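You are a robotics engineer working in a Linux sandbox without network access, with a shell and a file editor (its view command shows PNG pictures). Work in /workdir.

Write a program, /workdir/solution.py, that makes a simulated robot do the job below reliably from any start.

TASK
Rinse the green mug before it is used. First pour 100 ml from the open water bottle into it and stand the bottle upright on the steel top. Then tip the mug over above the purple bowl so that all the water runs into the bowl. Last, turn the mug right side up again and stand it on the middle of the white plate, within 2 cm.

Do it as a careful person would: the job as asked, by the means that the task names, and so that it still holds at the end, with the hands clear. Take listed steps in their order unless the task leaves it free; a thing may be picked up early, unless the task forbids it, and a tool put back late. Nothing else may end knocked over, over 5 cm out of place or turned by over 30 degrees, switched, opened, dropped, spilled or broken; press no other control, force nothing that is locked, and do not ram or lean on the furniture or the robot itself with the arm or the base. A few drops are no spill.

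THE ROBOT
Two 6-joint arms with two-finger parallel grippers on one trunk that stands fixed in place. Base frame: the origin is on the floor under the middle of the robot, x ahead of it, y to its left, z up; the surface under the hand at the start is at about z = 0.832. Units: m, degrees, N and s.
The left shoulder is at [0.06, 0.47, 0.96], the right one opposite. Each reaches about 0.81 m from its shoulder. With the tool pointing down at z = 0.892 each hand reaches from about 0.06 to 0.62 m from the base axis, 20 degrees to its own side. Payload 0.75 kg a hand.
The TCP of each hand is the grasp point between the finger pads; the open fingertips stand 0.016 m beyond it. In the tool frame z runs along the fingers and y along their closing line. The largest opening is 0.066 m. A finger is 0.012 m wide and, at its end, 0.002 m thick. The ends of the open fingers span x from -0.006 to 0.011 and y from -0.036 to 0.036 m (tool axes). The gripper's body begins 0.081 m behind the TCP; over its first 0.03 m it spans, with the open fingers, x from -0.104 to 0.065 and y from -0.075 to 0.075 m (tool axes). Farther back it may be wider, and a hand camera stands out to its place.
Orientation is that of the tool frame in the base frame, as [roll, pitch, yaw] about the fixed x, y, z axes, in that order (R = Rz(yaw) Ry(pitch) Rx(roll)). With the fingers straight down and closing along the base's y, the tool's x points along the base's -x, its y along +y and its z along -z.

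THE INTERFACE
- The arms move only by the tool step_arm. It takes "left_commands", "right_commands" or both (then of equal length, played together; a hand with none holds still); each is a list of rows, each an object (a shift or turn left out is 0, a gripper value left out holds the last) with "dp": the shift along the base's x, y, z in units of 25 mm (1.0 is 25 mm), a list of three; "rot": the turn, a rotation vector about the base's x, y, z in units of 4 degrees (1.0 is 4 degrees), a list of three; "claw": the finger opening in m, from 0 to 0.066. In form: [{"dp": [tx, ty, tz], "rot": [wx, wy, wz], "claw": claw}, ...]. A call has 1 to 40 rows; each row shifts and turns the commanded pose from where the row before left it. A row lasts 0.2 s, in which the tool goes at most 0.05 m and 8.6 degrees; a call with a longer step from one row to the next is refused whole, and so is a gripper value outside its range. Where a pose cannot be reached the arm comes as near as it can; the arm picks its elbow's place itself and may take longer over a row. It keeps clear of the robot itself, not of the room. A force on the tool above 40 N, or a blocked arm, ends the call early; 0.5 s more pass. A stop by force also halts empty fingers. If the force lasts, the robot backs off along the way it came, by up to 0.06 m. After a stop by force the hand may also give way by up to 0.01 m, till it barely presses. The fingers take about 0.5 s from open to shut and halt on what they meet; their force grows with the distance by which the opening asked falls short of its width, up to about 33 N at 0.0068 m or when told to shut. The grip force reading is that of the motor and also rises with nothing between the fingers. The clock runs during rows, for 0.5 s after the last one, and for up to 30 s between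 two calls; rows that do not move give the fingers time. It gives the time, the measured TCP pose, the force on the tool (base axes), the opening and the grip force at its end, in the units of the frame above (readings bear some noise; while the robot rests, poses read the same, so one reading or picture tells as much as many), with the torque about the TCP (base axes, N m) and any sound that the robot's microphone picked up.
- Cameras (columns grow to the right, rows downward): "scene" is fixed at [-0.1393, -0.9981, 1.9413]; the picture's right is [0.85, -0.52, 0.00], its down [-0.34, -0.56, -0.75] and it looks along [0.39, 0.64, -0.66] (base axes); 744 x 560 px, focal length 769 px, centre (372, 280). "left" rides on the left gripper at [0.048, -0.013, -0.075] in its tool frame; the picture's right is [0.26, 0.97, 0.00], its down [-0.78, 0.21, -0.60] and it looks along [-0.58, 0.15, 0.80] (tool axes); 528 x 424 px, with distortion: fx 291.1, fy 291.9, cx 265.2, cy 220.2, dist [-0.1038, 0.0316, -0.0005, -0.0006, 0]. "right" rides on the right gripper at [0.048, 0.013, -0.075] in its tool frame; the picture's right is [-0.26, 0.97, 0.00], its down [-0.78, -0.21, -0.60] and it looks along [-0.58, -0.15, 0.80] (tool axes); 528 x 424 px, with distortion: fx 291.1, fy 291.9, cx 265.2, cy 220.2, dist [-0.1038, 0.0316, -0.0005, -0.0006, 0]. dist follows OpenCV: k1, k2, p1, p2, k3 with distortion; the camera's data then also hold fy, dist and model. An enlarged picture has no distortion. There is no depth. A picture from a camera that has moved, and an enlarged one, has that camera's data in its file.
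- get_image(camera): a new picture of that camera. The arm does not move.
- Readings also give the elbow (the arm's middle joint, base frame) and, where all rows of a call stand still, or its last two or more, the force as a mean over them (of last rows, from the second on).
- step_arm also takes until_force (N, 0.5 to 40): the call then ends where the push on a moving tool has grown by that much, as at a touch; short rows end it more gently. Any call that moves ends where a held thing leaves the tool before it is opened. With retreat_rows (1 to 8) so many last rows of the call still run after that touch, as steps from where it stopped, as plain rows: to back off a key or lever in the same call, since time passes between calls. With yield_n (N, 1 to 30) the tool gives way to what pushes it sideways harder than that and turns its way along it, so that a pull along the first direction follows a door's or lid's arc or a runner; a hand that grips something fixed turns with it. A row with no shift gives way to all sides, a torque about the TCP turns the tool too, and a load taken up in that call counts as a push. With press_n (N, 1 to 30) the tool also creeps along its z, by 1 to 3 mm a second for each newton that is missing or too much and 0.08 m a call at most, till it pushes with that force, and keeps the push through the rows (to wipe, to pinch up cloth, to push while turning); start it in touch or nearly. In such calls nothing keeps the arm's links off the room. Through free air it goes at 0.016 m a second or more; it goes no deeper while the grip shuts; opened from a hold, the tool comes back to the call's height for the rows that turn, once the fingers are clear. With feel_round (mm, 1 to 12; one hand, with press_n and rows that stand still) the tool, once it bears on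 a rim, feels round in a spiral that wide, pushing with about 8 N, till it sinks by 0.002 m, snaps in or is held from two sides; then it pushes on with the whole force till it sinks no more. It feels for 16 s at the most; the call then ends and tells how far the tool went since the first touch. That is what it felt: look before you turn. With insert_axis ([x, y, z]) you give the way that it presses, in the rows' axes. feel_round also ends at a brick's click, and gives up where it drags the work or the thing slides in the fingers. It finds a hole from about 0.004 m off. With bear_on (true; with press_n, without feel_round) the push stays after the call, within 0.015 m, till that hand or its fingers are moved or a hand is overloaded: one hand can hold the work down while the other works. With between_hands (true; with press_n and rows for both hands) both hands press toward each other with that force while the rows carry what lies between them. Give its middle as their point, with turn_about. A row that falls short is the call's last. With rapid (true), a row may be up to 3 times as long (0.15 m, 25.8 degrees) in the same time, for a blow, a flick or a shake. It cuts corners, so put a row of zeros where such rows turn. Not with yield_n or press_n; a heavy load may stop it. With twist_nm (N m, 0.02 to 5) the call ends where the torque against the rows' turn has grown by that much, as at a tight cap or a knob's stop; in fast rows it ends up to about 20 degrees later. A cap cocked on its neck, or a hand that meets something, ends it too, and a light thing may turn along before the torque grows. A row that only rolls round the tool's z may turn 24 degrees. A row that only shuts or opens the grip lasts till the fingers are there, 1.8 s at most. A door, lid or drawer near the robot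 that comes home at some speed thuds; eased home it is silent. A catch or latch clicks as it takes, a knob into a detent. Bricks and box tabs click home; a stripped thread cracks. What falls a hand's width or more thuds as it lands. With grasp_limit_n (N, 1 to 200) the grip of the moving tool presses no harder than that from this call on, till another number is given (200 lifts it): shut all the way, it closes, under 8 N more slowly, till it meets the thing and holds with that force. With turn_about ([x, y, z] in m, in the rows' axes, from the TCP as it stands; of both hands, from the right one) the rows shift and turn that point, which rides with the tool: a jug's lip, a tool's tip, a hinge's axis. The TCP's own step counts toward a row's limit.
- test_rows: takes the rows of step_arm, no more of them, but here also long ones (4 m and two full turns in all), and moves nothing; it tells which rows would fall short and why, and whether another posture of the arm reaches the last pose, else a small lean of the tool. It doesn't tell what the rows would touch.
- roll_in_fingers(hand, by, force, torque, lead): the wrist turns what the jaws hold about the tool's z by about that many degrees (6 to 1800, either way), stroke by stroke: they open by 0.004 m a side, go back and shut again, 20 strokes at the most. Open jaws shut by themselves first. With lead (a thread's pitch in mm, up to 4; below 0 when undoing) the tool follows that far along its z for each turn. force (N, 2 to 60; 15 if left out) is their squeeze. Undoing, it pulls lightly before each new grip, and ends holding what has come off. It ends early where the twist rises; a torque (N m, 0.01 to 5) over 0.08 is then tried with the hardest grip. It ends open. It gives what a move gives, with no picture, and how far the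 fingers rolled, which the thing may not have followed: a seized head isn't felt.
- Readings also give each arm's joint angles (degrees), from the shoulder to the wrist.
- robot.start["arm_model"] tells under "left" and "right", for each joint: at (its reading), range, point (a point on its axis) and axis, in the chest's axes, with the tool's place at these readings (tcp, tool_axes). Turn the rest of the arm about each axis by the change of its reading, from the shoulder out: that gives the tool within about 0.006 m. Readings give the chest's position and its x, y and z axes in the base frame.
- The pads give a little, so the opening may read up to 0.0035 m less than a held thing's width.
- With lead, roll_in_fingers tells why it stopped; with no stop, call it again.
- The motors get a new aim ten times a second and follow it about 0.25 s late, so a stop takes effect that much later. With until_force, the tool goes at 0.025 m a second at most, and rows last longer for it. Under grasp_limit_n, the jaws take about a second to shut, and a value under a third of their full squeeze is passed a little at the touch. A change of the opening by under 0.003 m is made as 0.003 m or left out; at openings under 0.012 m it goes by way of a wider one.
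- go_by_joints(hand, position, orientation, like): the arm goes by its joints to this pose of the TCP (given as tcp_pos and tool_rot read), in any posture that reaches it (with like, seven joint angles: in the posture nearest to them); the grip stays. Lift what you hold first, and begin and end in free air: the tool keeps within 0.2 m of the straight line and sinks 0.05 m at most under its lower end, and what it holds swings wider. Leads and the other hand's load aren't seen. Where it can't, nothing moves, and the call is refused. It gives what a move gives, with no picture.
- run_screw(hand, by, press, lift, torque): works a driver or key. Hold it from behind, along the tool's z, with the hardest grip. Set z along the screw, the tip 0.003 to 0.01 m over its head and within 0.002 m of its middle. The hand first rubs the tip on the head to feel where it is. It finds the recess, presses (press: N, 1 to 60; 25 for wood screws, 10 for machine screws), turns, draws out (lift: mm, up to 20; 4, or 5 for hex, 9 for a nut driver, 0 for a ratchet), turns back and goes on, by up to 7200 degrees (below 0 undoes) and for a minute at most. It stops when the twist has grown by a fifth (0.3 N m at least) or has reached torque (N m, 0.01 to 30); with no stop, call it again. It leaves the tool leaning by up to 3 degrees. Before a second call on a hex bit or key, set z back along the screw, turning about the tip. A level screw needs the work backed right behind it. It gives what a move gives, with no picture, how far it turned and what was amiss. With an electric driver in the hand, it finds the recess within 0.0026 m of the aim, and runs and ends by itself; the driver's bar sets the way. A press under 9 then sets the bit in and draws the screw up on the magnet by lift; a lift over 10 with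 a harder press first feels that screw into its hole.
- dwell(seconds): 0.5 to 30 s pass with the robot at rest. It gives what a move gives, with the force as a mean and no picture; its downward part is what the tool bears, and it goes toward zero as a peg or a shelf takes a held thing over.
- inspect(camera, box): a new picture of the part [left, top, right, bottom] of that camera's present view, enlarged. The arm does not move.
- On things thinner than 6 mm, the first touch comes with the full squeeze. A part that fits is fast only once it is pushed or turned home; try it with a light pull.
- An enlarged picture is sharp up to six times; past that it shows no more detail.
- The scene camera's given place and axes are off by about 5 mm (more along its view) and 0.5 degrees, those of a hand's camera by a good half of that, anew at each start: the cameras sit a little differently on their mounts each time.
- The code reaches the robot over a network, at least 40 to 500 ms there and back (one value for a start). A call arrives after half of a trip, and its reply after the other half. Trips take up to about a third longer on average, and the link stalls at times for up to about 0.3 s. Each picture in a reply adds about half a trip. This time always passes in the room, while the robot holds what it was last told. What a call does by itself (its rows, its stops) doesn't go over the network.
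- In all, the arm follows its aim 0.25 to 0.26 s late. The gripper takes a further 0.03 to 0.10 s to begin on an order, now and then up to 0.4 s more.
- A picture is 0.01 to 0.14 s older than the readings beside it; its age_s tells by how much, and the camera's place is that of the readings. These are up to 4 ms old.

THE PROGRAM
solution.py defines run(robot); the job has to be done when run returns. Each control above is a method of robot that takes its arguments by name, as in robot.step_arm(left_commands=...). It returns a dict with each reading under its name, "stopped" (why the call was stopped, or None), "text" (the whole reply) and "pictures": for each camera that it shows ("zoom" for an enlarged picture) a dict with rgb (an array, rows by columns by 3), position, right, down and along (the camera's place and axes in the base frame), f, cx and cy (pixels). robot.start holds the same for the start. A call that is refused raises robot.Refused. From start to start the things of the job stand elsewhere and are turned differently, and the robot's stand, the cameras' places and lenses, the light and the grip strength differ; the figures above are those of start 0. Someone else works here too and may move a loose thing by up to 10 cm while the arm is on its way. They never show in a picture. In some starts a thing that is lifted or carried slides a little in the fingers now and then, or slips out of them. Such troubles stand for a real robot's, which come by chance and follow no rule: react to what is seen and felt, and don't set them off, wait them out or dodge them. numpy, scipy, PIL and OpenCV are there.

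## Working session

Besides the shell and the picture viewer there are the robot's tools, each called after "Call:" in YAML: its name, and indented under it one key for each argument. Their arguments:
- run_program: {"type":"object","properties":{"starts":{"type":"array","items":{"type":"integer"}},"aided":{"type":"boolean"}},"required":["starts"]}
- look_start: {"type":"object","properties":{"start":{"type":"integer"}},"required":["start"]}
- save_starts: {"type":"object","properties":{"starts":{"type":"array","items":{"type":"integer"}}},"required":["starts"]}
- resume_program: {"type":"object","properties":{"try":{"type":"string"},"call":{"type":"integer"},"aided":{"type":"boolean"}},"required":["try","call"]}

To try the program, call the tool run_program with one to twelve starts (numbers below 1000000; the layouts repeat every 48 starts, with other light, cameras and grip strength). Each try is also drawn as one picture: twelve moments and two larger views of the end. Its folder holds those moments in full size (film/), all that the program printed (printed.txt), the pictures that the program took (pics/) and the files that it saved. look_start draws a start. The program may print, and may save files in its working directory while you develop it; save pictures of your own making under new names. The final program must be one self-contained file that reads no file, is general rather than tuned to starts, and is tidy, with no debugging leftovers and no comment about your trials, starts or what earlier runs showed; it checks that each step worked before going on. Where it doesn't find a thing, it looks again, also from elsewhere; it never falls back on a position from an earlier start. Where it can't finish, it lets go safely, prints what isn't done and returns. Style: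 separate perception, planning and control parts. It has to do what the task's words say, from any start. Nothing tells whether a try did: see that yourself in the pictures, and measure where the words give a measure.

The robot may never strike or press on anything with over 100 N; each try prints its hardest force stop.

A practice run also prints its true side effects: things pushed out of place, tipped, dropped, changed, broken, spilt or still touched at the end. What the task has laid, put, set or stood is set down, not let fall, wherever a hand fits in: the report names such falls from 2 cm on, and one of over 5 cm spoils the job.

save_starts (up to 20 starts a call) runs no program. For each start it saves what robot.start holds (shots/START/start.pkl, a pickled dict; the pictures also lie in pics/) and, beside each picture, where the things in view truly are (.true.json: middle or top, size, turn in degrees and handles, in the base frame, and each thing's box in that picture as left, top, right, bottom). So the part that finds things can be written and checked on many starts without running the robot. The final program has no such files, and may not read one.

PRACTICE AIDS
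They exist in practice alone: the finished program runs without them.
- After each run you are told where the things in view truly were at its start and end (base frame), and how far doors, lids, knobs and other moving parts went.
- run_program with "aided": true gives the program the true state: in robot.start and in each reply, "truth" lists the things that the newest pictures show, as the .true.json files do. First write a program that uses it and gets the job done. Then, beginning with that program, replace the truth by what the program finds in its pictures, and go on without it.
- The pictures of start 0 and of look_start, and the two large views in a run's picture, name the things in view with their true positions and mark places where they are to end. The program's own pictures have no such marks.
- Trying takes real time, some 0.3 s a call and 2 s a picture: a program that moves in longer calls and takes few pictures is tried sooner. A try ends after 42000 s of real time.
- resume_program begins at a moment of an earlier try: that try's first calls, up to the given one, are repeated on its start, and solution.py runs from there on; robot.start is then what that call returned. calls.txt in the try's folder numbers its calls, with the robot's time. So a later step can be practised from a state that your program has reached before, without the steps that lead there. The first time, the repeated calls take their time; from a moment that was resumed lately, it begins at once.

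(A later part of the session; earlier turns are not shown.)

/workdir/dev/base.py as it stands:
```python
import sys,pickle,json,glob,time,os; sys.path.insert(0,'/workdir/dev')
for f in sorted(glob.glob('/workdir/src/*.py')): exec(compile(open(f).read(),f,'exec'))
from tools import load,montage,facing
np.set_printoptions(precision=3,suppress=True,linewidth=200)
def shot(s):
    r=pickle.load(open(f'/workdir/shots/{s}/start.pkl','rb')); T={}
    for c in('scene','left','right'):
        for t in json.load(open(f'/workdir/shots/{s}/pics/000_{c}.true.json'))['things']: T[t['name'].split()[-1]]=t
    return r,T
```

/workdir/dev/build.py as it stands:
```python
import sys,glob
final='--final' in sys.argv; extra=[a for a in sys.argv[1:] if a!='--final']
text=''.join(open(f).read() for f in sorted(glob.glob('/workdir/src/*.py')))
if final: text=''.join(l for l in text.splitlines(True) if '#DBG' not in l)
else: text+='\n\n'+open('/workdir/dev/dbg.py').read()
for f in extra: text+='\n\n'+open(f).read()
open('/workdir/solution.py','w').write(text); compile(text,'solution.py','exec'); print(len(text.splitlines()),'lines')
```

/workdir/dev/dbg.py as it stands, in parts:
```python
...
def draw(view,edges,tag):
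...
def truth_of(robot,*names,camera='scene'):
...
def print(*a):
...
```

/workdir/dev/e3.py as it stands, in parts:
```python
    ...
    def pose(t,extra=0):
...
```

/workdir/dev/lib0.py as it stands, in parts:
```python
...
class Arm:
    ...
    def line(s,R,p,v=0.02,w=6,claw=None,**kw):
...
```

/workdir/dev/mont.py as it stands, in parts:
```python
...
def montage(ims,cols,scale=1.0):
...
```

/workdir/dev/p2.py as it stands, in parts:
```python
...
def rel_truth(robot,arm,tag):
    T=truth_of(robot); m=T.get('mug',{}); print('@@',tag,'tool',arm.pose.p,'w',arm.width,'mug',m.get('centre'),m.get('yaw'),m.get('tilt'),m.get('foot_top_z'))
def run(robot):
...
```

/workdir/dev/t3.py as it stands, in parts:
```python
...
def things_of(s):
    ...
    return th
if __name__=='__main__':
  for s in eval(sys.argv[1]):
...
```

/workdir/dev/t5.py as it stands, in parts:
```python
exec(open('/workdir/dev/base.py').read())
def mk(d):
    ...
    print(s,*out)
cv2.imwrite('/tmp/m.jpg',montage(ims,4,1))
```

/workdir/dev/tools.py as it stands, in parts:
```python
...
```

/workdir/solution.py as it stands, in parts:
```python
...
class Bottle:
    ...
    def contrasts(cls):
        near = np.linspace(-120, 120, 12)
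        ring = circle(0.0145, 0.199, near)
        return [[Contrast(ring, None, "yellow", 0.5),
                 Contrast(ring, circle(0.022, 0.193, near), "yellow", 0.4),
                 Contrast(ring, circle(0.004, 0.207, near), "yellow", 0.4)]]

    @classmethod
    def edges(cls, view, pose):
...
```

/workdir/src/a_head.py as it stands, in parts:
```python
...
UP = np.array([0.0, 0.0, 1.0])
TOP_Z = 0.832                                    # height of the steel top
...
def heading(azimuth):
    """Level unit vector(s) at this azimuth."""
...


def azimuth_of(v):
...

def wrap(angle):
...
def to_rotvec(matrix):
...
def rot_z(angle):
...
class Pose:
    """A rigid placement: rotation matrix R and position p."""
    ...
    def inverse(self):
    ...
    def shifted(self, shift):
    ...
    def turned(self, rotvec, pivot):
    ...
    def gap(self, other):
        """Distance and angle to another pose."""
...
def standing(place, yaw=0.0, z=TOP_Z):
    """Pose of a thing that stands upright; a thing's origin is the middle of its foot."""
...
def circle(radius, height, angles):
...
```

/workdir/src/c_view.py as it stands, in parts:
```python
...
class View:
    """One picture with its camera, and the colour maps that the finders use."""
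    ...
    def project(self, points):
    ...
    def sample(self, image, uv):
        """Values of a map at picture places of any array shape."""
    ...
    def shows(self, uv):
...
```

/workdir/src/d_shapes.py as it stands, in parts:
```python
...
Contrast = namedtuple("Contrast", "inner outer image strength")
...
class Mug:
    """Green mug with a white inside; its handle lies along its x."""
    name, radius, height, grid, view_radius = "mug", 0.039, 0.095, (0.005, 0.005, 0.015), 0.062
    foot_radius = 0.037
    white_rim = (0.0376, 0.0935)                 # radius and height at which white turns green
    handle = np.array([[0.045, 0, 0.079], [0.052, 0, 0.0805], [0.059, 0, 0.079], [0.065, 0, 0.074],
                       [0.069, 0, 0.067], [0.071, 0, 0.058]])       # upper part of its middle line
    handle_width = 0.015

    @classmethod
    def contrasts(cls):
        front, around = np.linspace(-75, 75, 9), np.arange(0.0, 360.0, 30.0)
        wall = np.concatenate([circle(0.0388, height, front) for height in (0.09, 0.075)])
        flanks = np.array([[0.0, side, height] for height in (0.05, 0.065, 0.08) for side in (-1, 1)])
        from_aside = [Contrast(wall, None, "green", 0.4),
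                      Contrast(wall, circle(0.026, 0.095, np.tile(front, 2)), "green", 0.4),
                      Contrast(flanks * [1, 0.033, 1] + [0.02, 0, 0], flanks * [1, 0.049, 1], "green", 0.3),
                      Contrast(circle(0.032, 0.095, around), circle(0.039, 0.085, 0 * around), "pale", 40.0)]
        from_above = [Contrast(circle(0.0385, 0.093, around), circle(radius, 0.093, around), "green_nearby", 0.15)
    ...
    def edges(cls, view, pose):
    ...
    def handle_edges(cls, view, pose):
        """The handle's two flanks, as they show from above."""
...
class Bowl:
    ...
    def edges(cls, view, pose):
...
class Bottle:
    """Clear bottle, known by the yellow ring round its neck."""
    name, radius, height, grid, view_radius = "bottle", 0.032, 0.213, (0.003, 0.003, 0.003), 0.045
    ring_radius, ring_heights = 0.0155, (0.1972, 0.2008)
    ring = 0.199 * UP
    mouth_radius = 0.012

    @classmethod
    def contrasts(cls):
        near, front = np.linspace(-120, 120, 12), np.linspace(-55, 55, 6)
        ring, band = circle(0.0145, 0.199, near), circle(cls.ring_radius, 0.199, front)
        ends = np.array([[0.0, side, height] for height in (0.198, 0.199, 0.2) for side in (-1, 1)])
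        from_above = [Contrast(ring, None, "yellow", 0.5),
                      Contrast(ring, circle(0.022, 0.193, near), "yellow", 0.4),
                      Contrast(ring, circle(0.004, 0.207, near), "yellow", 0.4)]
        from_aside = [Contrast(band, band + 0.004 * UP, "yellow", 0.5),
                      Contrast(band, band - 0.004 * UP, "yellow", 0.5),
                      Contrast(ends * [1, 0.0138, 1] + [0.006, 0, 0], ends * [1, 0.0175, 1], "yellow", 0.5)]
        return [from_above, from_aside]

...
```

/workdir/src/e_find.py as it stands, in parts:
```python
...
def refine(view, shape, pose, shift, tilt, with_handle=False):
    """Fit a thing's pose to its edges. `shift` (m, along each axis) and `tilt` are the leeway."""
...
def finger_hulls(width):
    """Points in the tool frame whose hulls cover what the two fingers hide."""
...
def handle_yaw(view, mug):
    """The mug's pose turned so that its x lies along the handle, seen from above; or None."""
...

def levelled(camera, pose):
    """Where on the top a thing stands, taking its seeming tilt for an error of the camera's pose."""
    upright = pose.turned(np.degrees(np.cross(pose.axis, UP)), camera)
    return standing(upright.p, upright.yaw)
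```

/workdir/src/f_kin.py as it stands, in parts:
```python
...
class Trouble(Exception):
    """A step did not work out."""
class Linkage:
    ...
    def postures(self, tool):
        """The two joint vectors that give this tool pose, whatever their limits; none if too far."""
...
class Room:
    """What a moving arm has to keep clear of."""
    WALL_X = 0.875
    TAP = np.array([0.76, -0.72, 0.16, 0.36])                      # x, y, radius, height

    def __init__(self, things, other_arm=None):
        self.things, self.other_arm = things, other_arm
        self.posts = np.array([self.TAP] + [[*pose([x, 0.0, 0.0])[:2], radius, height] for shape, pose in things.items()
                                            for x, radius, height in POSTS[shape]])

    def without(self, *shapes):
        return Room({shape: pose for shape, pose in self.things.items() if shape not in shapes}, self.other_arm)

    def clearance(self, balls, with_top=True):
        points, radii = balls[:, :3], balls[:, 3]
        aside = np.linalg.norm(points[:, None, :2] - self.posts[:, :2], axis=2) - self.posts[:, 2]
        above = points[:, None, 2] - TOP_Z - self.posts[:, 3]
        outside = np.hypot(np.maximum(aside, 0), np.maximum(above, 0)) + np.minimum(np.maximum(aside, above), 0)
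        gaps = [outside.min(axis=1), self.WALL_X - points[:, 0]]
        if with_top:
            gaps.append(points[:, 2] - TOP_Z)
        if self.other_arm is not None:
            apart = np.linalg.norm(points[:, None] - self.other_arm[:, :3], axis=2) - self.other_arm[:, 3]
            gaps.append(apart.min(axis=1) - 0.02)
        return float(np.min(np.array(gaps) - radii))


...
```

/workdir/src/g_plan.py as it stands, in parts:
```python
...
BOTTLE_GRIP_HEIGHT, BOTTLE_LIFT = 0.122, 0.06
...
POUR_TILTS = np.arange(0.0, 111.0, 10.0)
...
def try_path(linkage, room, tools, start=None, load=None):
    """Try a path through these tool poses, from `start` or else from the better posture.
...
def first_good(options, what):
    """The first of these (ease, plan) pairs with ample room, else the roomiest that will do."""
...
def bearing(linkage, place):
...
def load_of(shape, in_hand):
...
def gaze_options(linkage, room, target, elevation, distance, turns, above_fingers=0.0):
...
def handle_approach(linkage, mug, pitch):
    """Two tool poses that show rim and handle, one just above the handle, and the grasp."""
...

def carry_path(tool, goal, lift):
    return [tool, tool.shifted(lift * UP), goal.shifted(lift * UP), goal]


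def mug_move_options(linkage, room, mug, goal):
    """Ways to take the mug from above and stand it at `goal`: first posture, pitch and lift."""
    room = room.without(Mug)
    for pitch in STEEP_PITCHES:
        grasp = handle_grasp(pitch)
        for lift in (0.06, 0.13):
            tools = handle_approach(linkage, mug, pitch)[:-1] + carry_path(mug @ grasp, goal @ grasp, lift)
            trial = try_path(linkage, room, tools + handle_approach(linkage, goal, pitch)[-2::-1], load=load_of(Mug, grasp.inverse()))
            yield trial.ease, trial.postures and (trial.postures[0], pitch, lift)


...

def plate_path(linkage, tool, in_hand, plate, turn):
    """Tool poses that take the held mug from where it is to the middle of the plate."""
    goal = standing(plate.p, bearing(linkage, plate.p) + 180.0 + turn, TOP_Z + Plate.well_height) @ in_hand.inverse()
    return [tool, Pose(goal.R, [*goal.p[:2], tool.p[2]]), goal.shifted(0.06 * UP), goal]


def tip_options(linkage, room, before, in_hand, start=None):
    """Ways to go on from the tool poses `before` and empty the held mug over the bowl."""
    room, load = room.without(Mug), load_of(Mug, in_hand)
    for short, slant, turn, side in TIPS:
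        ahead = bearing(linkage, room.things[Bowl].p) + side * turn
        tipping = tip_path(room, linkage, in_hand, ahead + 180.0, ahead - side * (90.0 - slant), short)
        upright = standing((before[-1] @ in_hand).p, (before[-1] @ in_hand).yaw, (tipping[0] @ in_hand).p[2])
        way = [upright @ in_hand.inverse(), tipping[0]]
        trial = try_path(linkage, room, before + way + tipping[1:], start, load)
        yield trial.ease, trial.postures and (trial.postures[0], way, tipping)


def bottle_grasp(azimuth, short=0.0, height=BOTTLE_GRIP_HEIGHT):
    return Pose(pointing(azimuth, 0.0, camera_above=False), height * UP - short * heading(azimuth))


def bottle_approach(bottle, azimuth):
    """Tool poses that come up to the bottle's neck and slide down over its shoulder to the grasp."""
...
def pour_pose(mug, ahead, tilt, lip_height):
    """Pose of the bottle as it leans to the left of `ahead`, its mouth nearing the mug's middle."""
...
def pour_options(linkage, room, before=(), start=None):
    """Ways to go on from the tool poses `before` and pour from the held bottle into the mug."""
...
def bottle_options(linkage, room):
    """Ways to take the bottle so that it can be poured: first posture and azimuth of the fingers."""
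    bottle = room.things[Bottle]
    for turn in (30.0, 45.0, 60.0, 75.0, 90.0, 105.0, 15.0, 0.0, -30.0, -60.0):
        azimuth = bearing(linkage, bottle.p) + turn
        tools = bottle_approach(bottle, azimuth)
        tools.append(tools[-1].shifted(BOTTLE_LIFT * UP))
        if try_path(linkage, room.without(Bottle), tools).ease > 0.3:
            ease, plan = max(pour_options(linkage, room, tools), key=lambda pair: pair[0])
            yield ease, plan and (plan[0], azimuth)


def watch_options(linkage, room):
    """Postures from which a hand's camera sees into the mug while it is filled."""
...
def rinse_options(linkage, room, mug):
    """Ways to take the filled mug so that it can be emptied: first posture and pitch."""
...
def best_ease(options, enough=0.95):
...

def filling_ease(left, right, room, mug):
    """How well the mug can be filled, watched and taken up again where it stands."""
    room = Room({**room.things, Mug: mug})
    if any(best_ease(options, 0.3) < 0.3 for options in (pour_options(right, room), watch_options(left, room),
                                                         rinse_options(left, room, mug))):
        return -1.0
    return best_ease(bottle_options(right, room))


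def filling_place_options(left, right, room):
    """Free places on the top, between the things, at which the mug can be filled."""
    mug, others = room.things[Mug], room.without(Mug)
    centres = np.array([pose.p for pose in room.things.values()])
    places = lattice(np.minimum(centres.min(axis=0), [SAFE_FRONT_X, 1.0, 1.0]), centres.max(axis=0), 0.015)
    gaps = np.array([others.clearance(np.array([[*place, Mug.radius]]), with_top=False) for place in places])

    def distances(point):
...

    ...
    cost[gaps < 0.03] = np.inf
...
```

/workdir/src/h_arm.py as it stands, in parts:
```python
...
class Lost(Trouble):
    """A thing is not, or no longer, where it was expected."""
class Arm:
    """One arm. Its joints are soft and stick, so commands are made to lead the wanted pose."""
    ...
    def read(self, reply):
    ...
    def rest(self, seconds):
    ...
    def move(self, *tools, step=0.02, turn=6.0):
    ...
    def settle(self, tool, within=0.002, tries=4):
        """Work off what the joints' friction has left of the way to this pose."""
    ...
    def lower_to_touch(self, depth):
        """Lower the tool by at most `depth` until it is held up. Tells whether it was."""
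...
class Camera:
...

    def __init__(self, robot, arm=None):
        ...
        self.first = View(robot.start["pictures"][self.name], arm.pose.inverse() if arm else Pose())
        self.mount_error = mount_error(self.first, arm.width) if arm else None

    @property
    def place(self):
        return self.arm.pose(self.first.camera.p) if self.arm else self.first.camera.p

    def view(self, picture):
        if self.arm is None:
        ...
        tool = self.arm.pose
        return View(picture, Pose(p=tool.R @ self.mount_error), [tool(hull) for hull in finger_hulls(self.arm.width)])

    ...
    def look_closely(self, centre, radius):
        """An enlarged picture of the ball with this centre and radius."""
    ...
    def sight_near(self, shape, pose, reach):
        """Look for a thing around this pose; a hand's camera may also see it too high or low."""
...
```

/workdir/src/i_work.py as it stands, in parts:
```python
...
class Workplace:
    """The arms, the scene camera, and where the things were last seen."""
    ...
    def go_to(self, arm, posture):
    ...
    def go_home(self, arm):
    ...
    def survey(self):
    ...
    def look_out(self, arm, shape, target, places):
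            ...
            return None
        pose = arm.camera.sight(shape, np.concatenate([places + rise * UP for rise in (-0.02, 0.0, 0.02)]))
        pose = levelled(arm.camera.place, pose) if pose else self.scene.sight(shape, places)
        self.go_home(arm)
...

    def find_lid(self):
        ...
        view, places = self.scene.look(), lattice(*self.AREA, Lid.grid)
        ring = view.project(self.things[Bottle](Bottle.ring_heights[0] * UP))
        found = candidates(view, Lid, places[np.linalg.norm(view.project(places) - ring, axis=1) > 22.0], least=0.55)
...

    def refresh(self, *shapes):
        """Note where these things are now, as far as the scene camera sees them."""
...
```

```bash
cd /workdir && python3 - <<'E'
s=open('src/d_shapes.py').read()
i=s.index("        near, front = np.linspace(-120"); k=s.index("    @classmethod\n    def edges",i)
s=s[:i]+'''        near = np.linspace(-120, 120, 12)
        ring = circle(0.0145, 0.199, near)
        return [[Contrast(ring, None, "yellow", 0.5),
                 Contrast(ring, circle(0.022, 0.193, near), "yellow", 0.4),
                 Contrast(ring, circle(0.004, 0.207, near), "yellow", 0.4)]]

'''+s[k:]
s=s.replace("(0.003, 0.003, 0.003), 0.045","(0.003, 0.003, 0.015), 0.045")
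open('src/d_shapes.py','w').write(s)
s=open('src/e_find.py').read()
s=s.replace('''def levelled(''','''def bottle_from_aside(view, expected, reach):
    """Where the bottle stands, by the bearing and the width of its ring in an undistorted picture
    taken from about the ring's height; or None."""
    yellow = (view.yellow > np.median(view.yellow) + 0.4).astype(np.uint8)
    _, labels, stats, _ = cv2.connectedComponentsWithStats(cv2.morphologyEx(yellow, cv2.MORPH_OPEN, np.ones((3, 3))))
    ahead = azimuth_of(expected.p - view.camera.p)
    for label in 1 + np.argsort(-stats[1:, cv2.CC_STAT_AREA])[:6]:
        pixels = np.argwhere(labels == label)[:, ::-1] + 0.5
        rays = np.column_stack([(pixels - view.centre) / view.focal, np.ones(len(pixels))]) @ view.camera.R.T @ rot_z(ahead)
        right, left = np.percentile(np.degrees(np.arctan2(rays[:, 1], rays[:, 0])), [0.2, 99.8])
        distance = Bottle.ring_radius / np.sin(np.radians(max(left - right, 0.5) / 2))
        rise = np.median(rays[:, 2] / np.hypot(rays[:, 0], rays[:, 1])) * (distance - 0.8 * Bottle.ring_radius)
        guess = Pose(p=view.camera.p + distance * heading(ahead + (left + right) / 2) + rise * UP - Bottle.ring)
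        if np.linalg.norm(guess.p - expected.p) < reach + 0.03:
            fit = refine(view, Bottle, guess, 0.01, 4.0)
            print("  aside", guess.p, fit.value(Bottle.ring) - Bottle.ring, round(fit.support, 2))  #DBG
            place = fit.value(Bottle.ring) - Bottle.ring
            if fit.support > 0.5 and np.linalg.norm(place - expected.p) < reach:
                return Pose(p=place)
    return None


def levelled(''')
open('src/e_find.py','w').write(s)
s=open('dev/t5.py').read()
i=s.index("        cs=cand")
s=s[:i]+"        print(s,k); bottle_from_aside(z,p,.08)\n"
open('dev/t5.py','w').write(s)
E
python3 dev/t5.py
```

```text
1 0
  aside [ 0.297 -0.283  0.855] [ 0.298 -0.293  0.852] 0.84
1 1
  aside [ 0.291 -0.283  0.85 ] [ 0.292 -0.286  0.85 ] 0.93
1 2
  aside [ 0.288 -0.283  0.846] [ 0.288 -0.286  0.846] 0.77
2 0
  aside [ 0.341 -0.264  0.83 ] [ 0.34  -0.272  0.827] 0.84
2 1
  aside [ 0.351 -0.269  0.829] [ 0.35  -0.273  0.827] 0.83
2 2
  aside [ 0.355 -0.273  0.829] [ 0.354 -0.276  0.827] 0.62
3 0
  aside [ 0.321 -0.245  0.821] [ 0.32  -0.251  0.819] 0.89
3 1
  aside [ 0.322 -0.247  0.825] [ 0.321 -0.251  0.824] 0.79
3 2
  aside [ 0.322 -0.249  0.826] [ 0.322 -0.252  0.825] 0.75
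5 0
  aside [ 0.265 -0.181  0.824] [ 0.266 -0.185  0.823] 0.96
5 1
  aside [ 0.265 -0.184  0.827] [ 0.265 -0.187  0.826] 0.86
5 2
  aside [ 0.264 -0.184  0.829] [ 0.264 -0.185  0.828] 0.73
```

```bash
cd /workdir && python3 - <<'E'
s=open('src/e_find.py').read()
i=s.index('def levelled(')
s=s[:i]+'''def levelled(pose, pivot):
    """The pose of a standing thing, its seeming tilt taken for an error in the hand's orientation."""
    upright = pose.turned(np.degrees(np.cross(pose.axis, UP)), pivot)
    return standing(upright.p, upright.yaw, upright.p[2])


def held_mug(view, tool, in_hand):
    """The mug's pose in the tool frame, allowing for it to have swung or slid in the fingers; or None."""
    pinch = tool([0.004, 0.0, -0.005])
    fits = [refine(view, Mug, (tool @ in_hand).turned(angle * tool.R[:, 1], pinch), 0.006, 5.0, with_handle=True)
            for angle in (0.0, -8.0, 8.0, -16.0, 16.0, -25.0, -34.0)]
    best = max(fits, key=lambda fit: fit.support)
    print("  held", [round(f.support, 2) for f in fits], to_rotvec((tool.inverse() @ best.value).R @ in_hand.R.T), (tool.inverse() @ best.value).p - in_hand.p)  #DBG
    draw(view, Mug.edges(view, best.value) + Mug.handle_edges(view, best.value), "held")  #DBG
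    return tool.inverse() @ best.value if best.support > 0.45 else None
'''
s=s.replace("if fit.support > 0.5 and np.linalg.norm(place","if fit.support > 0.42 and np.linalg.norm(place")
open('src/e_find.py','w').write(s)

s=open('src/f_kin.py').read()
s=s.replace("[[*pose([x, 0.0, 0.0])[:2], radius, height] for shape","[[*pose([x, 0.0, 0.0])[:2], radius, pose.p[2] + height] for shape")
s=s.replace("TAP = np.array([0.76, -0.72, 0.16, 0.36])                      # x, y, radius, height","TAP = np.array([0.76, -0.72, 0.16, 1.19])                      # x, y, radius, z of its top")
s=s.replace("above = points[:, None, 2] - TOP_Z - self.posts[:, 3]","above = points[:, None, 2] - self.posts[:, 3]")
s=s.replace('''    def without(self, *shapes):''','''    def having(self, shape, pose):
        return Room({**self.things, shape: pose}, self.other_arm)

    def without(self, *shapes):''')
open('src/f_kin.py','w').write(s)

s=open('src/g_plan.py').read()
i=s.index('def plate_path'); k=s.index('def tip_options')
s=s[:i]+s[k:]
s=s.replace('''def bottle_grasp(''','''def set_down_options(linkage, room, start, in_hand, place, height):
    """Ways to bring the held mug, level at first, to `height` over this place, and to leave it there."""
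    room, tool, load = room.without(Mug), linkage.tool(start), load_of(Mug, in_hand)
    for turn in (30.0, 15.0, 45.0, 0.0, 65.0, -20.0, -40.0):
        mug = standing(place, bearing(linkage, place) + 180.0 + turn, place[2])
        hover = mug.shifted(height * UP) @ in_hand.inverse()
        way = [Pose(hover.R, [*hover.p[:2], max(tool.p[2], hover.p[2])]), hover]
        trial = try_path(linkage, room, [tool, *way], start, load)
        if trial.postures:
            leaving = [hover, mug @ in_hand.inverse(), *way_off_handle(mug, in_hand)]
            yield min(trial.ease, try_path(linkage, room, leaving, trial.postures[-1]).ease), (way, mug.yaw)


def bottle_grasp(''',1)
s=s.replace('''def carry_path(''','''def way_off_handle(mug, in_hand):
    """Tool poses that take the open fingers off the handle and to where the whole mug shows."""
    return [mug @ in_hand.inverse().shifted(shift) for shift in ([0.018, 0.0, 0.03], [0.04, 0.0, 0.11])]


def carry_path(''',1)
s=s.replace("tools + handle_approach(linkage, goal, pitch)[-2::-1], load","tools + way_off_handle(goal, grasp.inverse()), load")
s=s.replace("room = Room({**room.things, Mug: mug})","room = room.having(Mug, mug)")
open('src/g_plan.py','w').write(s)

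s=open('src/i_work.py').read()
s=s.replace("levelled(arm.camera.place, pose)","levelled(pose, arm.pose.p)").replace("self.things[Bottle](Bottle.ring_heights[0] * UP)","self.things[Bottle](Bottle.ring)")
s=s.replace("for rise in (-0.02, 0.0, 0.02)","for rise in (-0.018, 0.0, 0.018)")
open('src/i_work.py','w').write(s)

s=open('src/h_arm.py').read()
i=s.index("    @property\n    def place"); k=s.index("    def view(self, picture)")
s=s[:i]+s[k:]
s=s.replace('''        return View(picture, Pose(p=tool.R @ self.mount_error), [tool(hull) for hull in finger_hulls(self.arm.width)])''',
'''        hidden = [tool(hull) for hull in finger_hulls(self.arm.width) + self.blocked_by]
        return View(picture, Pose(p=tool.R @ self.mount_error), hidden)''')
s=s.replace('''arm.width) if arm else None
''','''arm.width) if arm else None
        self.blocked_by = []                     # point sets in the tool frame that hide the room
''')
open('src/h_arm.py','w').write(s)
E
cat > src/j_hands.py <<'E'


# ======================================================================================
# Control: handling the mug and the bottle
# ======================================================================================

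class Hand:
    """An arm that takes one thing, carries it and sets it down."""
    shape = None
    HELD_WIDTHS = SQUEEZE = None

    def __init__(self, work, arm):
        self.work, self.arm, self.camera, self.linkage = work, arm, arm.camera, arm.linkage
        self.in_hand = None                      # pose of the held thing in the tool frame
        self.taken_from = None                   # tool pose at which it was gripped
        self.way_out = []                        # tool poses that lead from here to free air

    def room(self):
        return self.work.room(self.arm)

    def close_in(self, seen, approach, sight, tolerances):
        """Go through the tool poses `approach(seen)`, looking and aiming anew at each of them."""
        for stage, tolerance in enumerate(tolerances):
            for attempt in range(4):
                if stage or attempt:
                    tools = approach(seen)
                    self.way_out = tools[max(stage - 1, 0)::-1]
                    self.arm.move(tools[stage], step=0.012)
                    self.arm.settle(tools[stage], within=0.6 * tolerance)
                now = sight(seen, stage)
                if now is None or now.gap(seen)[0] > (0.03 if stage else 0.06):
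                    raise Lost(f"the {self.shape.name} is not where it was")
                seen = now
                print("  stage", stage, "off", (approach(seen)[stage].p - self.arm.pose.p) * 1e3, round(self.arm.pose.gap(approach(seen)[stage])[1], 1))  #DBG
                if self.arm.pose.gap(approach(seen)[stage])[0] < tolerance:
                    break
        return seen

    def grip(self, seen):
        in_hand = self.arm.pose.inverse() @ seen
        self.arm.grip(0.0, self.SQUEEZE)
        print("  gripped", self.arm.width)  #DBG
        self.in_hand, self.taken_from = in_hand, self.arm.pose
        self.check_hold()

    def check_hold(self):
        if not self.HELD_WIDTHS[0] < self.arm.width < self.HELD_WIDTHS[1]:
            raise Lost(f"the {self.shape.name} is not in the fingers")

    def lower(self, tool, above):
        """Bring the load down onto its support, which it should meet with the tool at this pose."""
        self.arm.move(tool.shifted(above * UP), step=0.01)
        if not self.arm.lower_to_touch(above + 0.04):
            raise Trouble(f"the {self.shape.name} met no support")

    def let_go(self):
        self.arm.grip(Arm.OPEN)
        self.in_hand, self.camera.blocked_by = None, []
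        way, self.way_out = self.way_out, []
        if way:
            self.arm.move(*way, step=0.012)


class MugHand(Hand):
    shape, HELD_WIDTHS, SQUEEZE = Mug, (0.005, 0.02), 200.0

    def sight(self, expected, stage):
        """The mug's pose, handle and all. From the later stages only a part of it shows."""
        if stage < 2:
            body = self.camera.sight_near(Mug, expected, 0.035 if stage else 0.07)
            view = body and self.camera.look_closely(body(0.08 * UP), 0.085)
            guess, leeway = body and handle_yaw(view, body), (0.003, 1.0)
        else:
            view, guess, leeway = self.camera.look_closely(expected(0.08 * UP), 0.085), expected, (0.005, 1.5)
        if guess is None:
            return None
        fit = refine(view, Mug, guess, *leeway, with_handle=True)
        print("  handle", fit.value.p, round(fit.value.yaw, 1), to_rotvec(fit.value.R @ rot_z(-fit.value.yaw)).round(1), round(fit.support, 2), (fit.spread * [1e3, 1e3, 1e3, 1, 1, 1]).round(1))  #DBG
        draw(view, Mug.edges(view, fit.value) + Mug.handle_edges(view, fit.value), "handle")  #DBG
        return fit.value if fit.support > 0.45 else None

    def find_handle(self):
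        """Look down on the mug to learn how it is turned."""
        mug = self.work.things[Mug]
        options = gaze_options(self.linkage, self.room(), mug(0.09 * UP), 76.0, 0.27, (35.0, 60.0, 20.0, -35.0), 9.0)
        self.work.go_to(self.arm, first_good(options, "look at the mug"))
        seen = self.sight(mug, 0)
        if seen is None:
            raise Lost("the mug or its handle does not show")
        self.work.things[Mug] = standing(mug.p, seen.yaw, mug.p[2])

    def take(self, posture, pitch):
        """Grip the mug by its handle. Gives its pose as the hand saw it."""
        mug = self.work.things[Mug]

        def sight(expected, stage):
            seen = self.sight(expected, stage)
            return seen if seen and abs(wrap(seen.yaw - mug.yaw)) < 25.0 else None

        self.work.go_to(self.arm, posture)
        seen = self.close_in(mug, lambda pose: handle_approach(self.linkage, pose, pitch), sight, (0.06, 0.012, 0.006, 0.0035))
        self.grip(seen)
        return seen

    def lift(self, height):
        self.arm.move(self.arm.pose.shifted(height * UP), step=0.008)
        self.measure_hold()

    def measure_hold(self):
        """See how the mug sits in the fingers now."""
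        self.check_hold()
        self.camera.blocked_by = []
        view = self.camera.look_closely(self.arm.pose(self.in_hand(0.07 * UP)), 0.085)
        in_hand = held_mug(view, self.arm.pose, self.in_hand)
        if in_hand is None:
            raise Lost("the mug does not show in the fingers")
        self.in_hand, self.camera.blocked_by = in_hand, [in_hand(Mug.outline)]

    def set_down(self, mug, above):
        """Stand the held mug at this pose, let go and back off."""
        self.lower(mug @ self.in_hand.inverse(), above)
        self.way_out = way_off_handle(self.arm.pose @ self.in_hand, self.in_hand)
        self.let_go()

    def move_to(self, goal):
        """Take the mug from above and stand it at another place on the top."""
        mug = self.work.things[Mug]
        posture, pitch, lift = first_good(mug_move_options(self.linkage, self.room(), mug, goal), "move the mug")
        seen = self.take(posture, pitch)
        self.lift(lift)
        error = seen.p - mug.p                   # of the hand's readings, about the same nearby
        target = Pose(rot_z(goal.yaw - seen.yaw) @ seen.R, goal.p + np.clip(error, -0.02, 0.02))
        hover = target.shifted(lift * UP) @ self.in_hand.inverse()
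        self.arm.move(hover)
        self.measure_hold()
        self.set_down(target, 0.02)
        self.work.things[Mug] = goal

    def sight_around(self, shape, reach):
        """A thing near the held mug as the hand's camera sees it."""
        seen = self.camera.sight_near(shape, self.work.things[shape], reach)
        if seen is None:
            raise Lost(f"the {shape.name} is not where it was")
        return seen


class BottleHand(Hand):
    shape, HELD_WIDTHS, SQUEEZE = Bottle, (0.045, 0.0645), 9.0

    def sight(self, expected, stage):
        view = self.camera.look_closely(expected(Bottle.ring), 0.04 if stage else 0.085)
        return bottle_from_aside(view, expected, 0.03 if stage else 0.07)

    def take(self):
        """Centre the open fingers over the neck, slide them down the shoulder, grip and lift."""
        posture, azimuth = first_good(bottle_options(self.linkage, self.room()), "take the bottle")
        self.work.go_to(self.arm, posture)
        seen = self.close_in(self.work.things[Bottle], lambda pose: bottle_approach(pose, azimuth), self.sight, (0.06, 0.012, 0.0025))
        tools = bottle_approach(seen, azimuth)
        self.way_out = tools[-2::-1]
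        self.arm.move(tools[-1], step=0.008)
        self.arm.settle(tools[-1], within=0.003, tries=2)
        self.grip(standing(seen.p, azimuth, seen.p[2]))
        self.arm.move(self.arm.pose.shifted(BOTTLE_LIFT * UP), step=0.008)
        self.check_hold()

    def put_back(self):
        """Stand the upright bottle where it was taken."""
        hover = self.taken_from.shifted(BOTTLE_LIFT * UP)
        self.arm.move(hover)
        self.arm.settle(hover, within=0.004)
        self.lower(self.taken_from, 0.015)
        tool = self.arm.pose
        self.way_out = [tool.shifted(-0.03 * tool.axis + 0.01 * UP), tool.shifted(-0.13 * tool.axis + 0.07 * UP)]
        self.let_go()
E
python3 - <<'E'
s=open('/workdir/src/d_shapes.py').read()
s=s.replace("    handle_width = 0.015\n","""    handle_width = 0.015
    outline = np.concatenate([circle(0.042, height, np.arange(0.0, 360.0, 20.0)) for height in (0.0, 0.097)] + [[[0.078, 0, 0.06]]])
""")
open('/workdir/src/d_shapes.py','w').write(s)
E
cat > dev/p4.py <<'E'
def rel(robot,tag,name='mug',camera='scene'):
    m=truth_of(robot,camera=camera).get(name,{}); print('@@',tag,name,m.get('centre'),m.get('yaw'),m.get('tilt'),m.get('foot_top_z'))
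def run(robot):
    import pickle
    w=Workplace(robot); L,R=w.left,w.right; mh,bh=MugHand(w,L),BottleHand(w,R)
    w.survey(); mh.find_handle()
    goal=first_good(filling_place_options(L.linkage,R.linkage,w.room(L)),'place'); print(goal.p,goal.yaw)
    mh.move_to(goal); rel(robot,'moved')
    w.go_to(L,first_good(watch_options(L.linkage,w.room(L)),'watch')); w.refresh(Mug)
    mug=L.camera.sight_near(Mug,goal,.07); S=[]
    def snap(tag):
        v=L.camera.look_closely(mug(.1*UP),.068); S.append((tag,R.time,v.rgb.astype(np.uint8),v.focal,v.centre,(v.camera.R,v.camera.p),v.hidden,((R.pose@bh.in_hand).R,(R.pose@bh.in_hand).p) if bh.in_hand else None)); return v
    snap('empty')
    bh.take(); rel(robot,'lifted','bottle')
    _,pour=first_good(pour_options(R.linkage,w.room(R),[R.pose],R.joints),'pour'); aim=w.things[Mug]; print(pour)
    def tool_at(t): return pour_pose(aim,pour.ahead,t,np.interp(t,POUR_TILTS,pour.lip_heights))@bh.in_hand.inverse()
    R.move(*[tool_at(t) for t in (0,10,20,30,40,45)]); R.settle(tool_at(45),.004)
    def correct(t,reach):
        nonlocal aim
        b=R.pose@bh.in_hand; exp=Pose(b.R,b.p-aim.p).shifted(mug.p)
        s=L.camera.sight_near(Bottle,exp,reach)
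        if s is None: print('@@ no ring',t); return
        up=levelled(mug,mug.p); relp=up.R@mug.inverse()(s(Bottle.ring)); new=b(Bottle.ring)-relp
        print('@@ ring',t,relp,'aim shift',(new-aim.p)*1e3); aim=Pose(aim.R,new)
    correct(45,.06); R.move(tool_at(45),step=.008); R.settle(tool_at(45)); correct(45,.02); rel(robot,'45','bottle'); rel(robot,'45')
    for t in (55,65,72,77):
        R.move(tool_at(t),step=.005,turn=2); correct(t,.02); snap(t)
    for t in list(np.arange(78,87.1,1.))+[87]*10:
        R.move(tool_at(t),step=.005,turn=2); snap(t)
    rel(robot,'end','bottle'); correct(87,.02)
    R.move(tool_at(75),turn=4)
    for k in range(4): snap(75); R.rest(.5)
    R.move(*[tool_at(t) for t in (60,50,40,30,20,10,0)]); snap('after')
    pickle.dump(((mug.R,mug.p),S),open('S.pkl','wb'))
    bh.put_back(); w.go_home(R); rel(robot,'back','bottle')
E
python3 dev/build.py dev/p4.py
```

```text
1463 lines
```

Call:
run_program:
  starts: [7]
  aided: true

```text
start 7: the program crashed; ended at 6 s after 13 calls; force stops 0; side effects: none; picture: runs/021_start7/film.png
truly, at the start (base frame, m): sparkling water bottle middle [0.439, -0.342, 0.938], turned 85.0 degrees; mug middle [0.449, 0.295, 0.879], turned -90.0 degrees; steel draining top top [0.54, -0.01, 0.832], turned -90.0 degrees; purple mixing bowl middle [0.723, 0.259, 0.879], turned 9.0 degrees; dinner plate middle [0.468, -0.03, 0.844], turned -90.0 degrees; lid middle [0.48, -0.25, 0.838], turned -90.0 degrees
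truly, at the end (base frame, m): sparkling water bottle middle [0.439, -0.342, 0.938], turned 85.0 degrees; mug middle [0.449, 0.295, 0.879], turned -90.0 degrees; steel draining top top [0.54, -0.01, 0.832], turned -90.0 degrees; purple mixing bowl middle [0.723, 0.259, 0.879], turned 9.0 degrees; dinner plate middle [0.468, -0.03, 0.844], turned -90.0 degrees; lid middle [0.48, -0.25, 0.838], turned -90.0 degrees
Traceback (most recent call last):
  File "solution.py", line 1435, in run
    goal=first_good(filling_place_options(L.linkage,R.linkage,w.room(L)),'place'); print(goal.p,goal.yaw)
  File "solution.py", line 775, in first_good
    raise Trouble(f"found no way to {what}")
<run_path>.Trouble: found no way to place
```

```bash
cd /workdir && tail -8 runs/021_start7/log.txt | cut -c1-200; python3 dev/t3.py '[7,0]'
```

```text
  sight scene mug 0.56 [0.445 0.325 0.832] fit [0.4443 0.3175 0.8322] 1.0 0.8 [0.2 0.4 0.5 0.3 0.3 5.9]
  sight scene plate 1.0 [ 0.458 -0.02   0.832] fit [ 0.4635 -0.0195  0.8324] 0.5 1.0 [0.1 0.4 0.4 0.1 0.1 4.8]
  sight scene bowl 0.91 [0.706 0.276 0.832] fit [0.7052 0.2666 0.8322] 0.8 0.75 [0.2 0.8 0.5 0.4 0.2 6. ]
    plan look at the mug 4.16
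  sight left mug 0.65 [0.4293 0.3125 0.841 ] fit [0.4288 0.3096 0.8284] 4.0 0.99 [0.1 0.1 0.4 0.2 0.2 5.7]
    handle score 0.78
  handle [0.4288 0.3095 0.8284] -92.0 [-0.9  3.9 -0. ] 0.94 [0.1 0.1 0.3 0.2 0.2 0.3]
    plan place 0.3
7 ['place -1.00/14']
0 ['place -1.00/14']
```

```bash
cd /workdir && cat > /tmp/t.py <<'E'
__name__='x'
exec(open('/workdir/dev/t3.py').read())
th=things_of(7); room=Room(th); g=standing([.335,.168],170); print(best_ease(mug_move_options(L,room,th[Mug],g)))
room=room.having(Mug,g)
print([best_ease(o) for o in (pour_options(R,room),watch_options(L,room),rinse_options(L,room,g),bottle_options(R,room))])
for turn in (30,45,60,75):
    az=bearing(R,th[Bottle].p)+turn; tools=bottle_approach(th[Bottle],az); print(turn,try_path(R,room.without(Bottle),tools).ease,[t.p for t in tools])
E
python3 /tmp/t.py; grep -n "def bottle_options" -A14 src/g_plan.py
```

```text
1.693626294554143
[1.0309455249918695, np.float64(3.4497060696469988), 1.0864202983438584, 1.0495769208539096]
30 0.9118325966657779 [array([ 0.34 , -0.455,  1.022]), array([ 0.393, -0.395,  1.044]), array([ 0.439, -0.342,  1.06 ]), array([ 0.439, -0.342,  0.954])]
45 1.8928571428571452 [array([ 0.372, -0.476,  1.022]), array([ 0.408, -0.405,  1.044]), array([ 0.439, -0.342,  1.06 ]), array([ 0.439, -0.342,  0.954])]
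60 1.891848560581431 [array([ 0.41 , -0.489,  1.022]), array([ 0.425, -0.411,  1.044]), array([ 0.439, -0.342,  1.06 ]), array([ 0.439, -0.342,  0.954])]
75 0.9228181677656835 [array([ 0.449, -0.492,  1.022]), array([ 0.443, -0.412,  1.044]), array([ 0.439, -0.342,  1.06 ]), array([ 0.439, -0.342,  0.954])]
202:def bottle_options(linkage, room):
203-    """Ways to take the bottle so that it can be poured: first posture and azimuth of the fingers."""
204-    bottle = room.things[Bottle]
205-    for turn in (30.0, 45.0, 60.0, 75.0, 90.0, 105.0, 15.0, 0.0, -30.0, -60.0):
206-        azimuth = bearing(linkage, bottle.p) + turn
207-        tools = bottle_approach(bottle, azimuth)
208-        tools.append(tools[-1].shifted(BOTTLE_LIFT * UP))
209-        if try_path(linkage, room.without(Bottle), tools).ease > 0.3:
210-            ease, plan = max(pour_options(linkage, room, tools), key=lambda pair: pair[0])
211-            yield ease, plan and (plan[0], azimuth)
212-
213-
214-def watch_options(linkage, room):
215-    """Postures from which a hand's camera sees into the mug while it is filled."""
216-    rim = room.things[Mug](Mug.height * UP)
```

```bash
cd /workdir && python3 - <<'E'
s=open('src/g_plan.py').read()
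i=s.index('def filling_ease'); k=s.index('def filling_place_options')
s=s[:i]+'''def filling_ease(left, right, room, mug):
    """How well the mug can be filled, watched and taken up again at this pose, in the left arm's room."""
    room = room.having(Mug, mug)
    steps = (pour_options(right, Room(room.things)), watch_options(left, room), rinse_options(left, room, mug))
    if any(best_ease(options, 0.3) < 0.3 for options in steps):
        return -1.0
    return best_ease(bottle_options(right, Room(room.things)))


'''+s[k:]
open('src/g_plan.py','w').write(s)
E
python3 dev/build.py dev/p4.py;  (python3 dev/t3.py 'range(0,48,2)' > /tmp/a.txt &  python3 dev/t3.py 'range(1,48,2)' > /tmp/b.txt; wait); cat /tmp/a.txt /tmp/b.txt | grep  "/" | sort -n | cut -c1-150
```

```text
1463 lines
0 [0.251 0.113] 0.61 0.105 (85.0, 0.06) -54 40.0 place 0.88/14 move 0.88/10 12s
2 [ 0.5   -0.104] 0.57 0.038 (45.0, 0.06) -28 40.0 place 0.76/12 move 0.76/10 rinse 0.60/12 7s
10 [0.31  0.185] 0.7 0.053 (65.0, 0.06) -41 40.0 place 0.84/14 bot 0.84/3 5s
11 [0.244 0.26 ] 0.75 0.06 (65.0, 0.06) -13 55.0 rinse 0.92/18 2s
16 [0.273 0.198] 0.7 0.063 (65.0, 0.06) -34 40.0 place 0.81/14 bot 0.81/3 6s
18 [0.25  0.227] 0.72 0.052 (65.0, 0.06) -39 47.0 place 0.90/14 bot 0.90/3 6s
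20 [ 0.62  -0.014] 0.72 0.04 (45.0, 0.06) 73 40.0 place 0.86/10 move 0.88/10 rinse 0.60/12 3s
22 [ 0.605 -0.03 ] 0.7 0.056 (45.0, 0.06) 72 40.0 rinse 0.60/12 1s
28 [0.547 0.031] 0.7 0.059 (55.0, 0.06) -28 47.0 bot 0.71/6 2s
30 [0.635 0.027] 0.76 0.041 (45.0, 0.06) 77 40.0 place 0.88/11 move 0.90/10 rinse 0.60/12 4s
```

Call:
run_program:
  starts: [7]
  aided: true

```text
start 7: the program ran to its end; ended at 130 s after 150 calls; force stops 0; side effects: none; picture: runs/022_start7/film.png
truly, at the start (base frame, m): sparkling water bottle middle [0.439, -0.342, 0.938], turned 85.0 degrees; mug middle [0.449, 0.295, 0.879], turned -90.0 degrees; steel draining top top [0.54, -0.01, 0.832], turned -90.0 degrees; purple mixing bowl middle [0.723, 0.259, 0.879], turned 9.0 degrees; dinner plate middle [0.468, -0.03, 0.844], turned -90.0 degrees; lid middle [0.48, -0.25, 0.838], turned -90.0 degrees
truly, at the end (base frame, m): sparkling water bottle middle [0.441, -0.341, 0.938], turned 88.0 degrees; mug middle [0.306, 0.158, 0.879], turned 168.0 degrees; steel draining top top [0.54, -0.01, 0.832], turned -90.0 degrees; purple mixing bowl middle [0.723, 0.259, 0.879], turned 9.0 degrees; dinner plate middle [0.468, -0.03, 0.844], turned -90.0 degrees; lid middle [0.48, -0.25, 0.838], turned -90.0 degrees
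truly, parts that move: tap spout turns from 0 (shut) to -50 (open) degrees: 0 at the start, 0 to 0 on the way, 0 at the end
[0.32   0.1721 0.832 ] 171.11202639982412
@@ moved mug [0.306, 0.158, 0.879] 168.0 0 [0.832, 0.927]
@@ lifted bottle [0.44, -0.343, 0.99] 85.0 2 [0.883, 1.098]
Pour(ahead=57.6453902798509, lip_heights=array([0.288 , 0.2848, 0.2802, 0.2645, 0.2482, 0.2119, 0.18  , 0.15  , 0.135 , 0.12  , 0.12  , 0.12  ]))
@@ ring 45 [ 0.0456 -0.025   0.2257] aim shift [-9.7566  2.1693  7.2975]
@@ ring 45 [ 0.0396 -0.0252  0.229 ] aim shift [-2.673   1.399   1.0188]
@@ 45 bottle [0.412, 0.096, 1.0] 85.0 43 [0.891, 1.108]
@@ 45 mug [0.306, 0.158, 0.879] 168.0 0 [0.832, 0.927]
@@ ring 55 [ 0.0217 -0.0167  0.2208] aim shift [ 2.5257 -1.4063  0.4067]
@@ ring 65 [ 0.0257 -0.0169  0.1704] aim shift [0.0617 0.0952 0.2949]
@@ ring 72 [ 0.0245 -0.0153  0.1516] aim shift [ 0.6478 -0.0628  0.0947]
@@ ring 77 [ 0.0221 -0.0143  0.1463] aim shift [ 0.2684 -0.1535 -0.8075]
@@ end bottle [0.421, 0.091, 0.966] 61.0 85 [0.912, 1.02]
@@ ring 87 [ 0.0214 -0.0143  0.1363] aim shift [0.2837 0.466  0.6759]
@@ back bottle [0.441, -0.341, 0.938] 88.0 0 [0.832, 1.045]
```

```bash
cd /workdir && cat > dev/t6.py <<'E'
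exec(open('/workdir/dev/base.py').read())
def loadS(run):
    m,S=pickle.load(open(f'/workdir/runs/{run}/S.pkl','rb')); out=[]
    for tag,t,rgb,f,c,cam,hid,b in S:
        v=View.__new__(View); v.rgb=rgb.astype(np.float32); v.focal=f; v.centre=c; v.distortion=None; v.size=np.array(rgb.shape[1::-1]); v.hidden=hid; v.camera=Pose(*cam); out.append((tag,t,v,b and Pose(*b)))
    return Pose(*m),out
def bgr(v): return np.ascontiguousarray(v.rgb[:,:,::-1].astype(np.uint8))
if __name__=='__main__':
    mug,S=loadS(sys.argv[1]); ims=[]
    for k in eval(sys.argv[2]):
        tag,t,v,b=S[k]; im=bgr(v); cv2.putText(im,f'{k}: {tag} t={t}',(4,20),0,.7,(0,0,255),2); ims.append(im)
    cv2.imwrite('/tmp/m.jpg',montage(ims,4,.7)); print(len(S))
E
python3 dev/t6.py 022_start7 '[0,4,9,11,13,17,24,28]'; grep -E "stage|held|touch|gripped|aside" runs/022_start7/log.txt | cut -c1-170
```

```text
30
  stage 0 off [ 7.9684 -6.3589  2.2607] 5.5
  stage 1 off [ 0.0842  2.5899 -0.6186] 1.8
  stage 2 off [3.8525 2.5977 0.1265] 1.0
  stage 3 off [3.1336 2.3398 1.3421] 0.7
  stage 3 off [-0.2298  0.2294  2.3378] 0.1
  gripped 0.0083
  held [0.73, 0.73, 0.7, 0.73, 0.5, 0.75, 0.52] [-2.9721 -8.2714 -2.4674] [-0.0086  0.0073  0.0012]
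  held [0.73, 0.75, 0.73, 0.73, 0.59, 0.68, 0.15] [1.8962 1.017  0.6493] [ 0.0015 -0.0031  0.0015]
    touch left [0.2655 0.1751 0.8877] [-0.4  1.9 -2.3] stopped in row 12 (left hand): the force on the tool changed by as much as was asked; the commanded pose now lies o
    touch left [0.2639 0.1742 0.8878] [ 0.7  3.5 -1.3] stopped in row 3 (left hand): the force on the tool changed by as much as was asked; the commanded pose now lies on
  aside [ 0.4317 -0.3176  0.8355] [ 0.4266 -0.3242  0.8321] 0.67
  stage 0 off [-11.9927  -0.5018  -0.1873] 0.7
  aside [ 0.4296 -0.3263  0.8346] [ 0.427  -0.3292  0.8328] 0.8
  stage 1 off [ 0.0779 -6.2288  4.8411] 0.6
  aside [ 0.4314 -0.3291  0.8335] [ 0.4293 -0.3313  0.832 ] 0.75
  stage 2 off [ 2.5974 -2.7458 -0.9741] 0.2
  aside [ 0.4319 -0.3291  0.8338] [ 0.4298 -0.3316  0.8323] 0.77
  stage 2 off [ 0.3196  0.4486 -0.2357] 0.2
  gripped 0.058
    touch right [ 0.4331 -0.333   0.9549] [ 4.2  0.6 -6.6] stopped in row 7 (right hand): the force on the tool changed by as much as was asked; the commanded pose now li
    touch right [ 0.4326 -0.333   0.9548] [ 0.8  1.6 -4.7] stopped in row 4 (right hand): the force on the tool changed by as much as was asked; the commanded pose now li
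```

View /tmp/m.jpg

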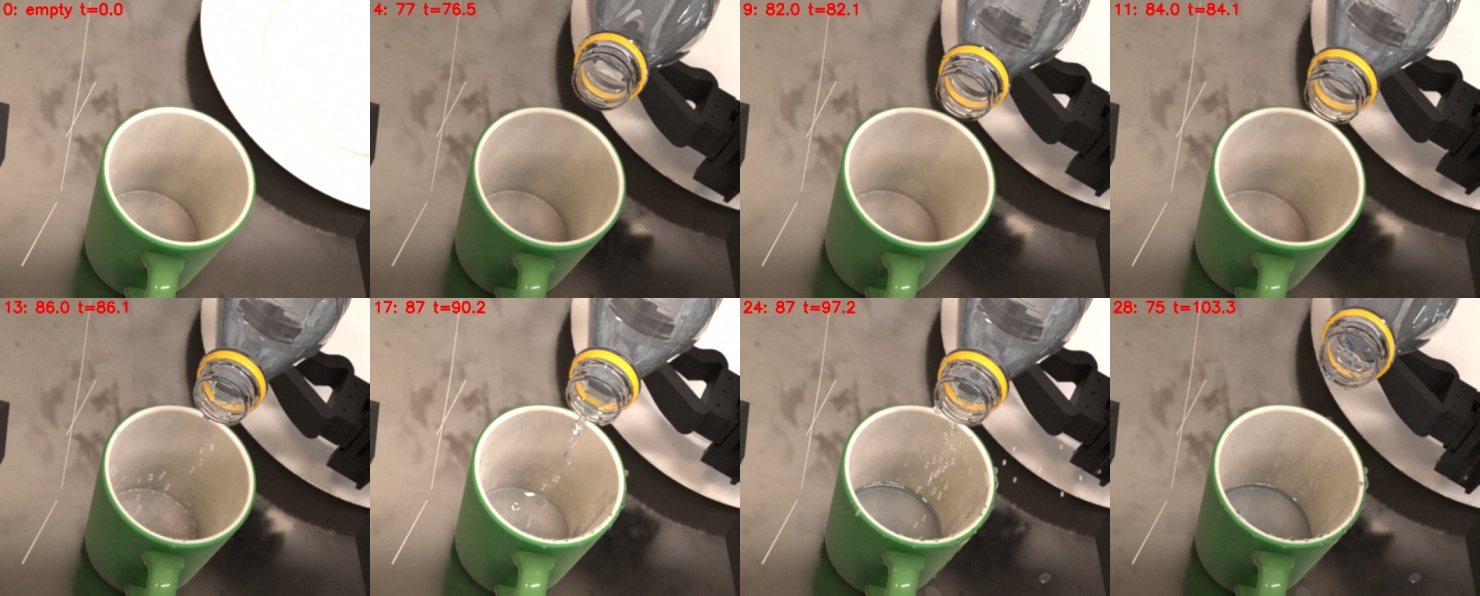

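```bash
cd /workdir && cat > /tmp/t.py <<'E'
__name__='x'
exec(open('/workdir/dev/t6.py').read())
mug,S=loadS('022_start7'); v=S[0][2]; f=refine(v,Mug,mug,.003,1.); mug=f.value; print(f.support,f.spread)
far=azimuth_of(mug.inverse()(v.camera.p))+180
H=np.arange(-.005,.095,.0002); A=np.arange(-100,100,.7)
def unwrap(v,r0=.034):
    P=np.stack([circle(r0+.0015*h/.095,h,far+A) for h in H]); return v.sample(v.rgb,v.project(mug(P)))[::-1,::-1]
ims=[]
for k in (0,17,24,28):
    u=unwrap(S[k][2]); im=np.ascontiguousarray(np.clip(u*1.4,0,255)[...,::-1].astype(np.uint8))
    for h in np.arange(0,.095,.01): y=int((H[-1]-h)/.0002); cv2.line(im,(0,y),(12,y),(0,0,255),1)
    ims.append(im)
im=cv2.resize(bgr(S[28][2])[230:380,130:330],None,fx=2,fy=2,interpolation=cv2.INTER_CUBIC)
cv2.imwrite('/tmp/m.jpg',np.hstack([montage(ims,4,1),np.vstack([im,np.zeros((len(H)-300,400,3),np.uint8)])]))
for k in (0,28):
    u=np.median(unwrap(S[k][2])[::-1,110:175],axis=1); print(k,[(round(H[i]*1e3),*u[i].round().astype(int).tolist()) for i in range(25,135,5)])
E
python3 /tmp/t.py
```

```text
0.9997053879957932 [0.    0.    0.    0.169 0.236 5.672]
0 [(0, 163, 141, 122), (1, 162, 141, 122), (2, 164, 143, 124), (3, 167, 144, 126), (4, 158, 138, 119), (5, 140, 122, 104), (6, 131, 114, 96), (7, 130, 113, 95), (8, 133, 116, 97), (9, 136, 119, 100), (10, 140, 122, 102), (11, 143, 125, 104), (12, 146, 127, 106), (13, 146, 126, 107), (14, 147, 128, 108), (15, 148, 129, 108), (16, 150, 130, 109), (17, 151, 130, 110), (18, 152, 131, 110), (19, 152, 132, 111), (20, 152, 132, 111), (21, 153, 133, 112)]
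28 [(0, 130, 120, 108), (1, 129, 118, 106), (2, 127, 117, 106), (3, 125, 116, 105), (4, 124, 115, 105), (5, 124, 116, 105), (6, 118, 112, 101), (7, 107, 101, 90), (8, 98, 93, 84), (9, 94, 91, 82), (10, 95, 92, 82), (11, 96, 92, 82), (12, 110, 101, 88), (13, 124, 113, 100), (14, 130, 115, 98), (15, 130, 113, 96), (16, 132, 114, 96), (17, 134, 115, 96), (18, 136, 117, 97), (19, 137, 119, 98), (20, 138, 119, 100), (21, 137, 119, 100)]
```

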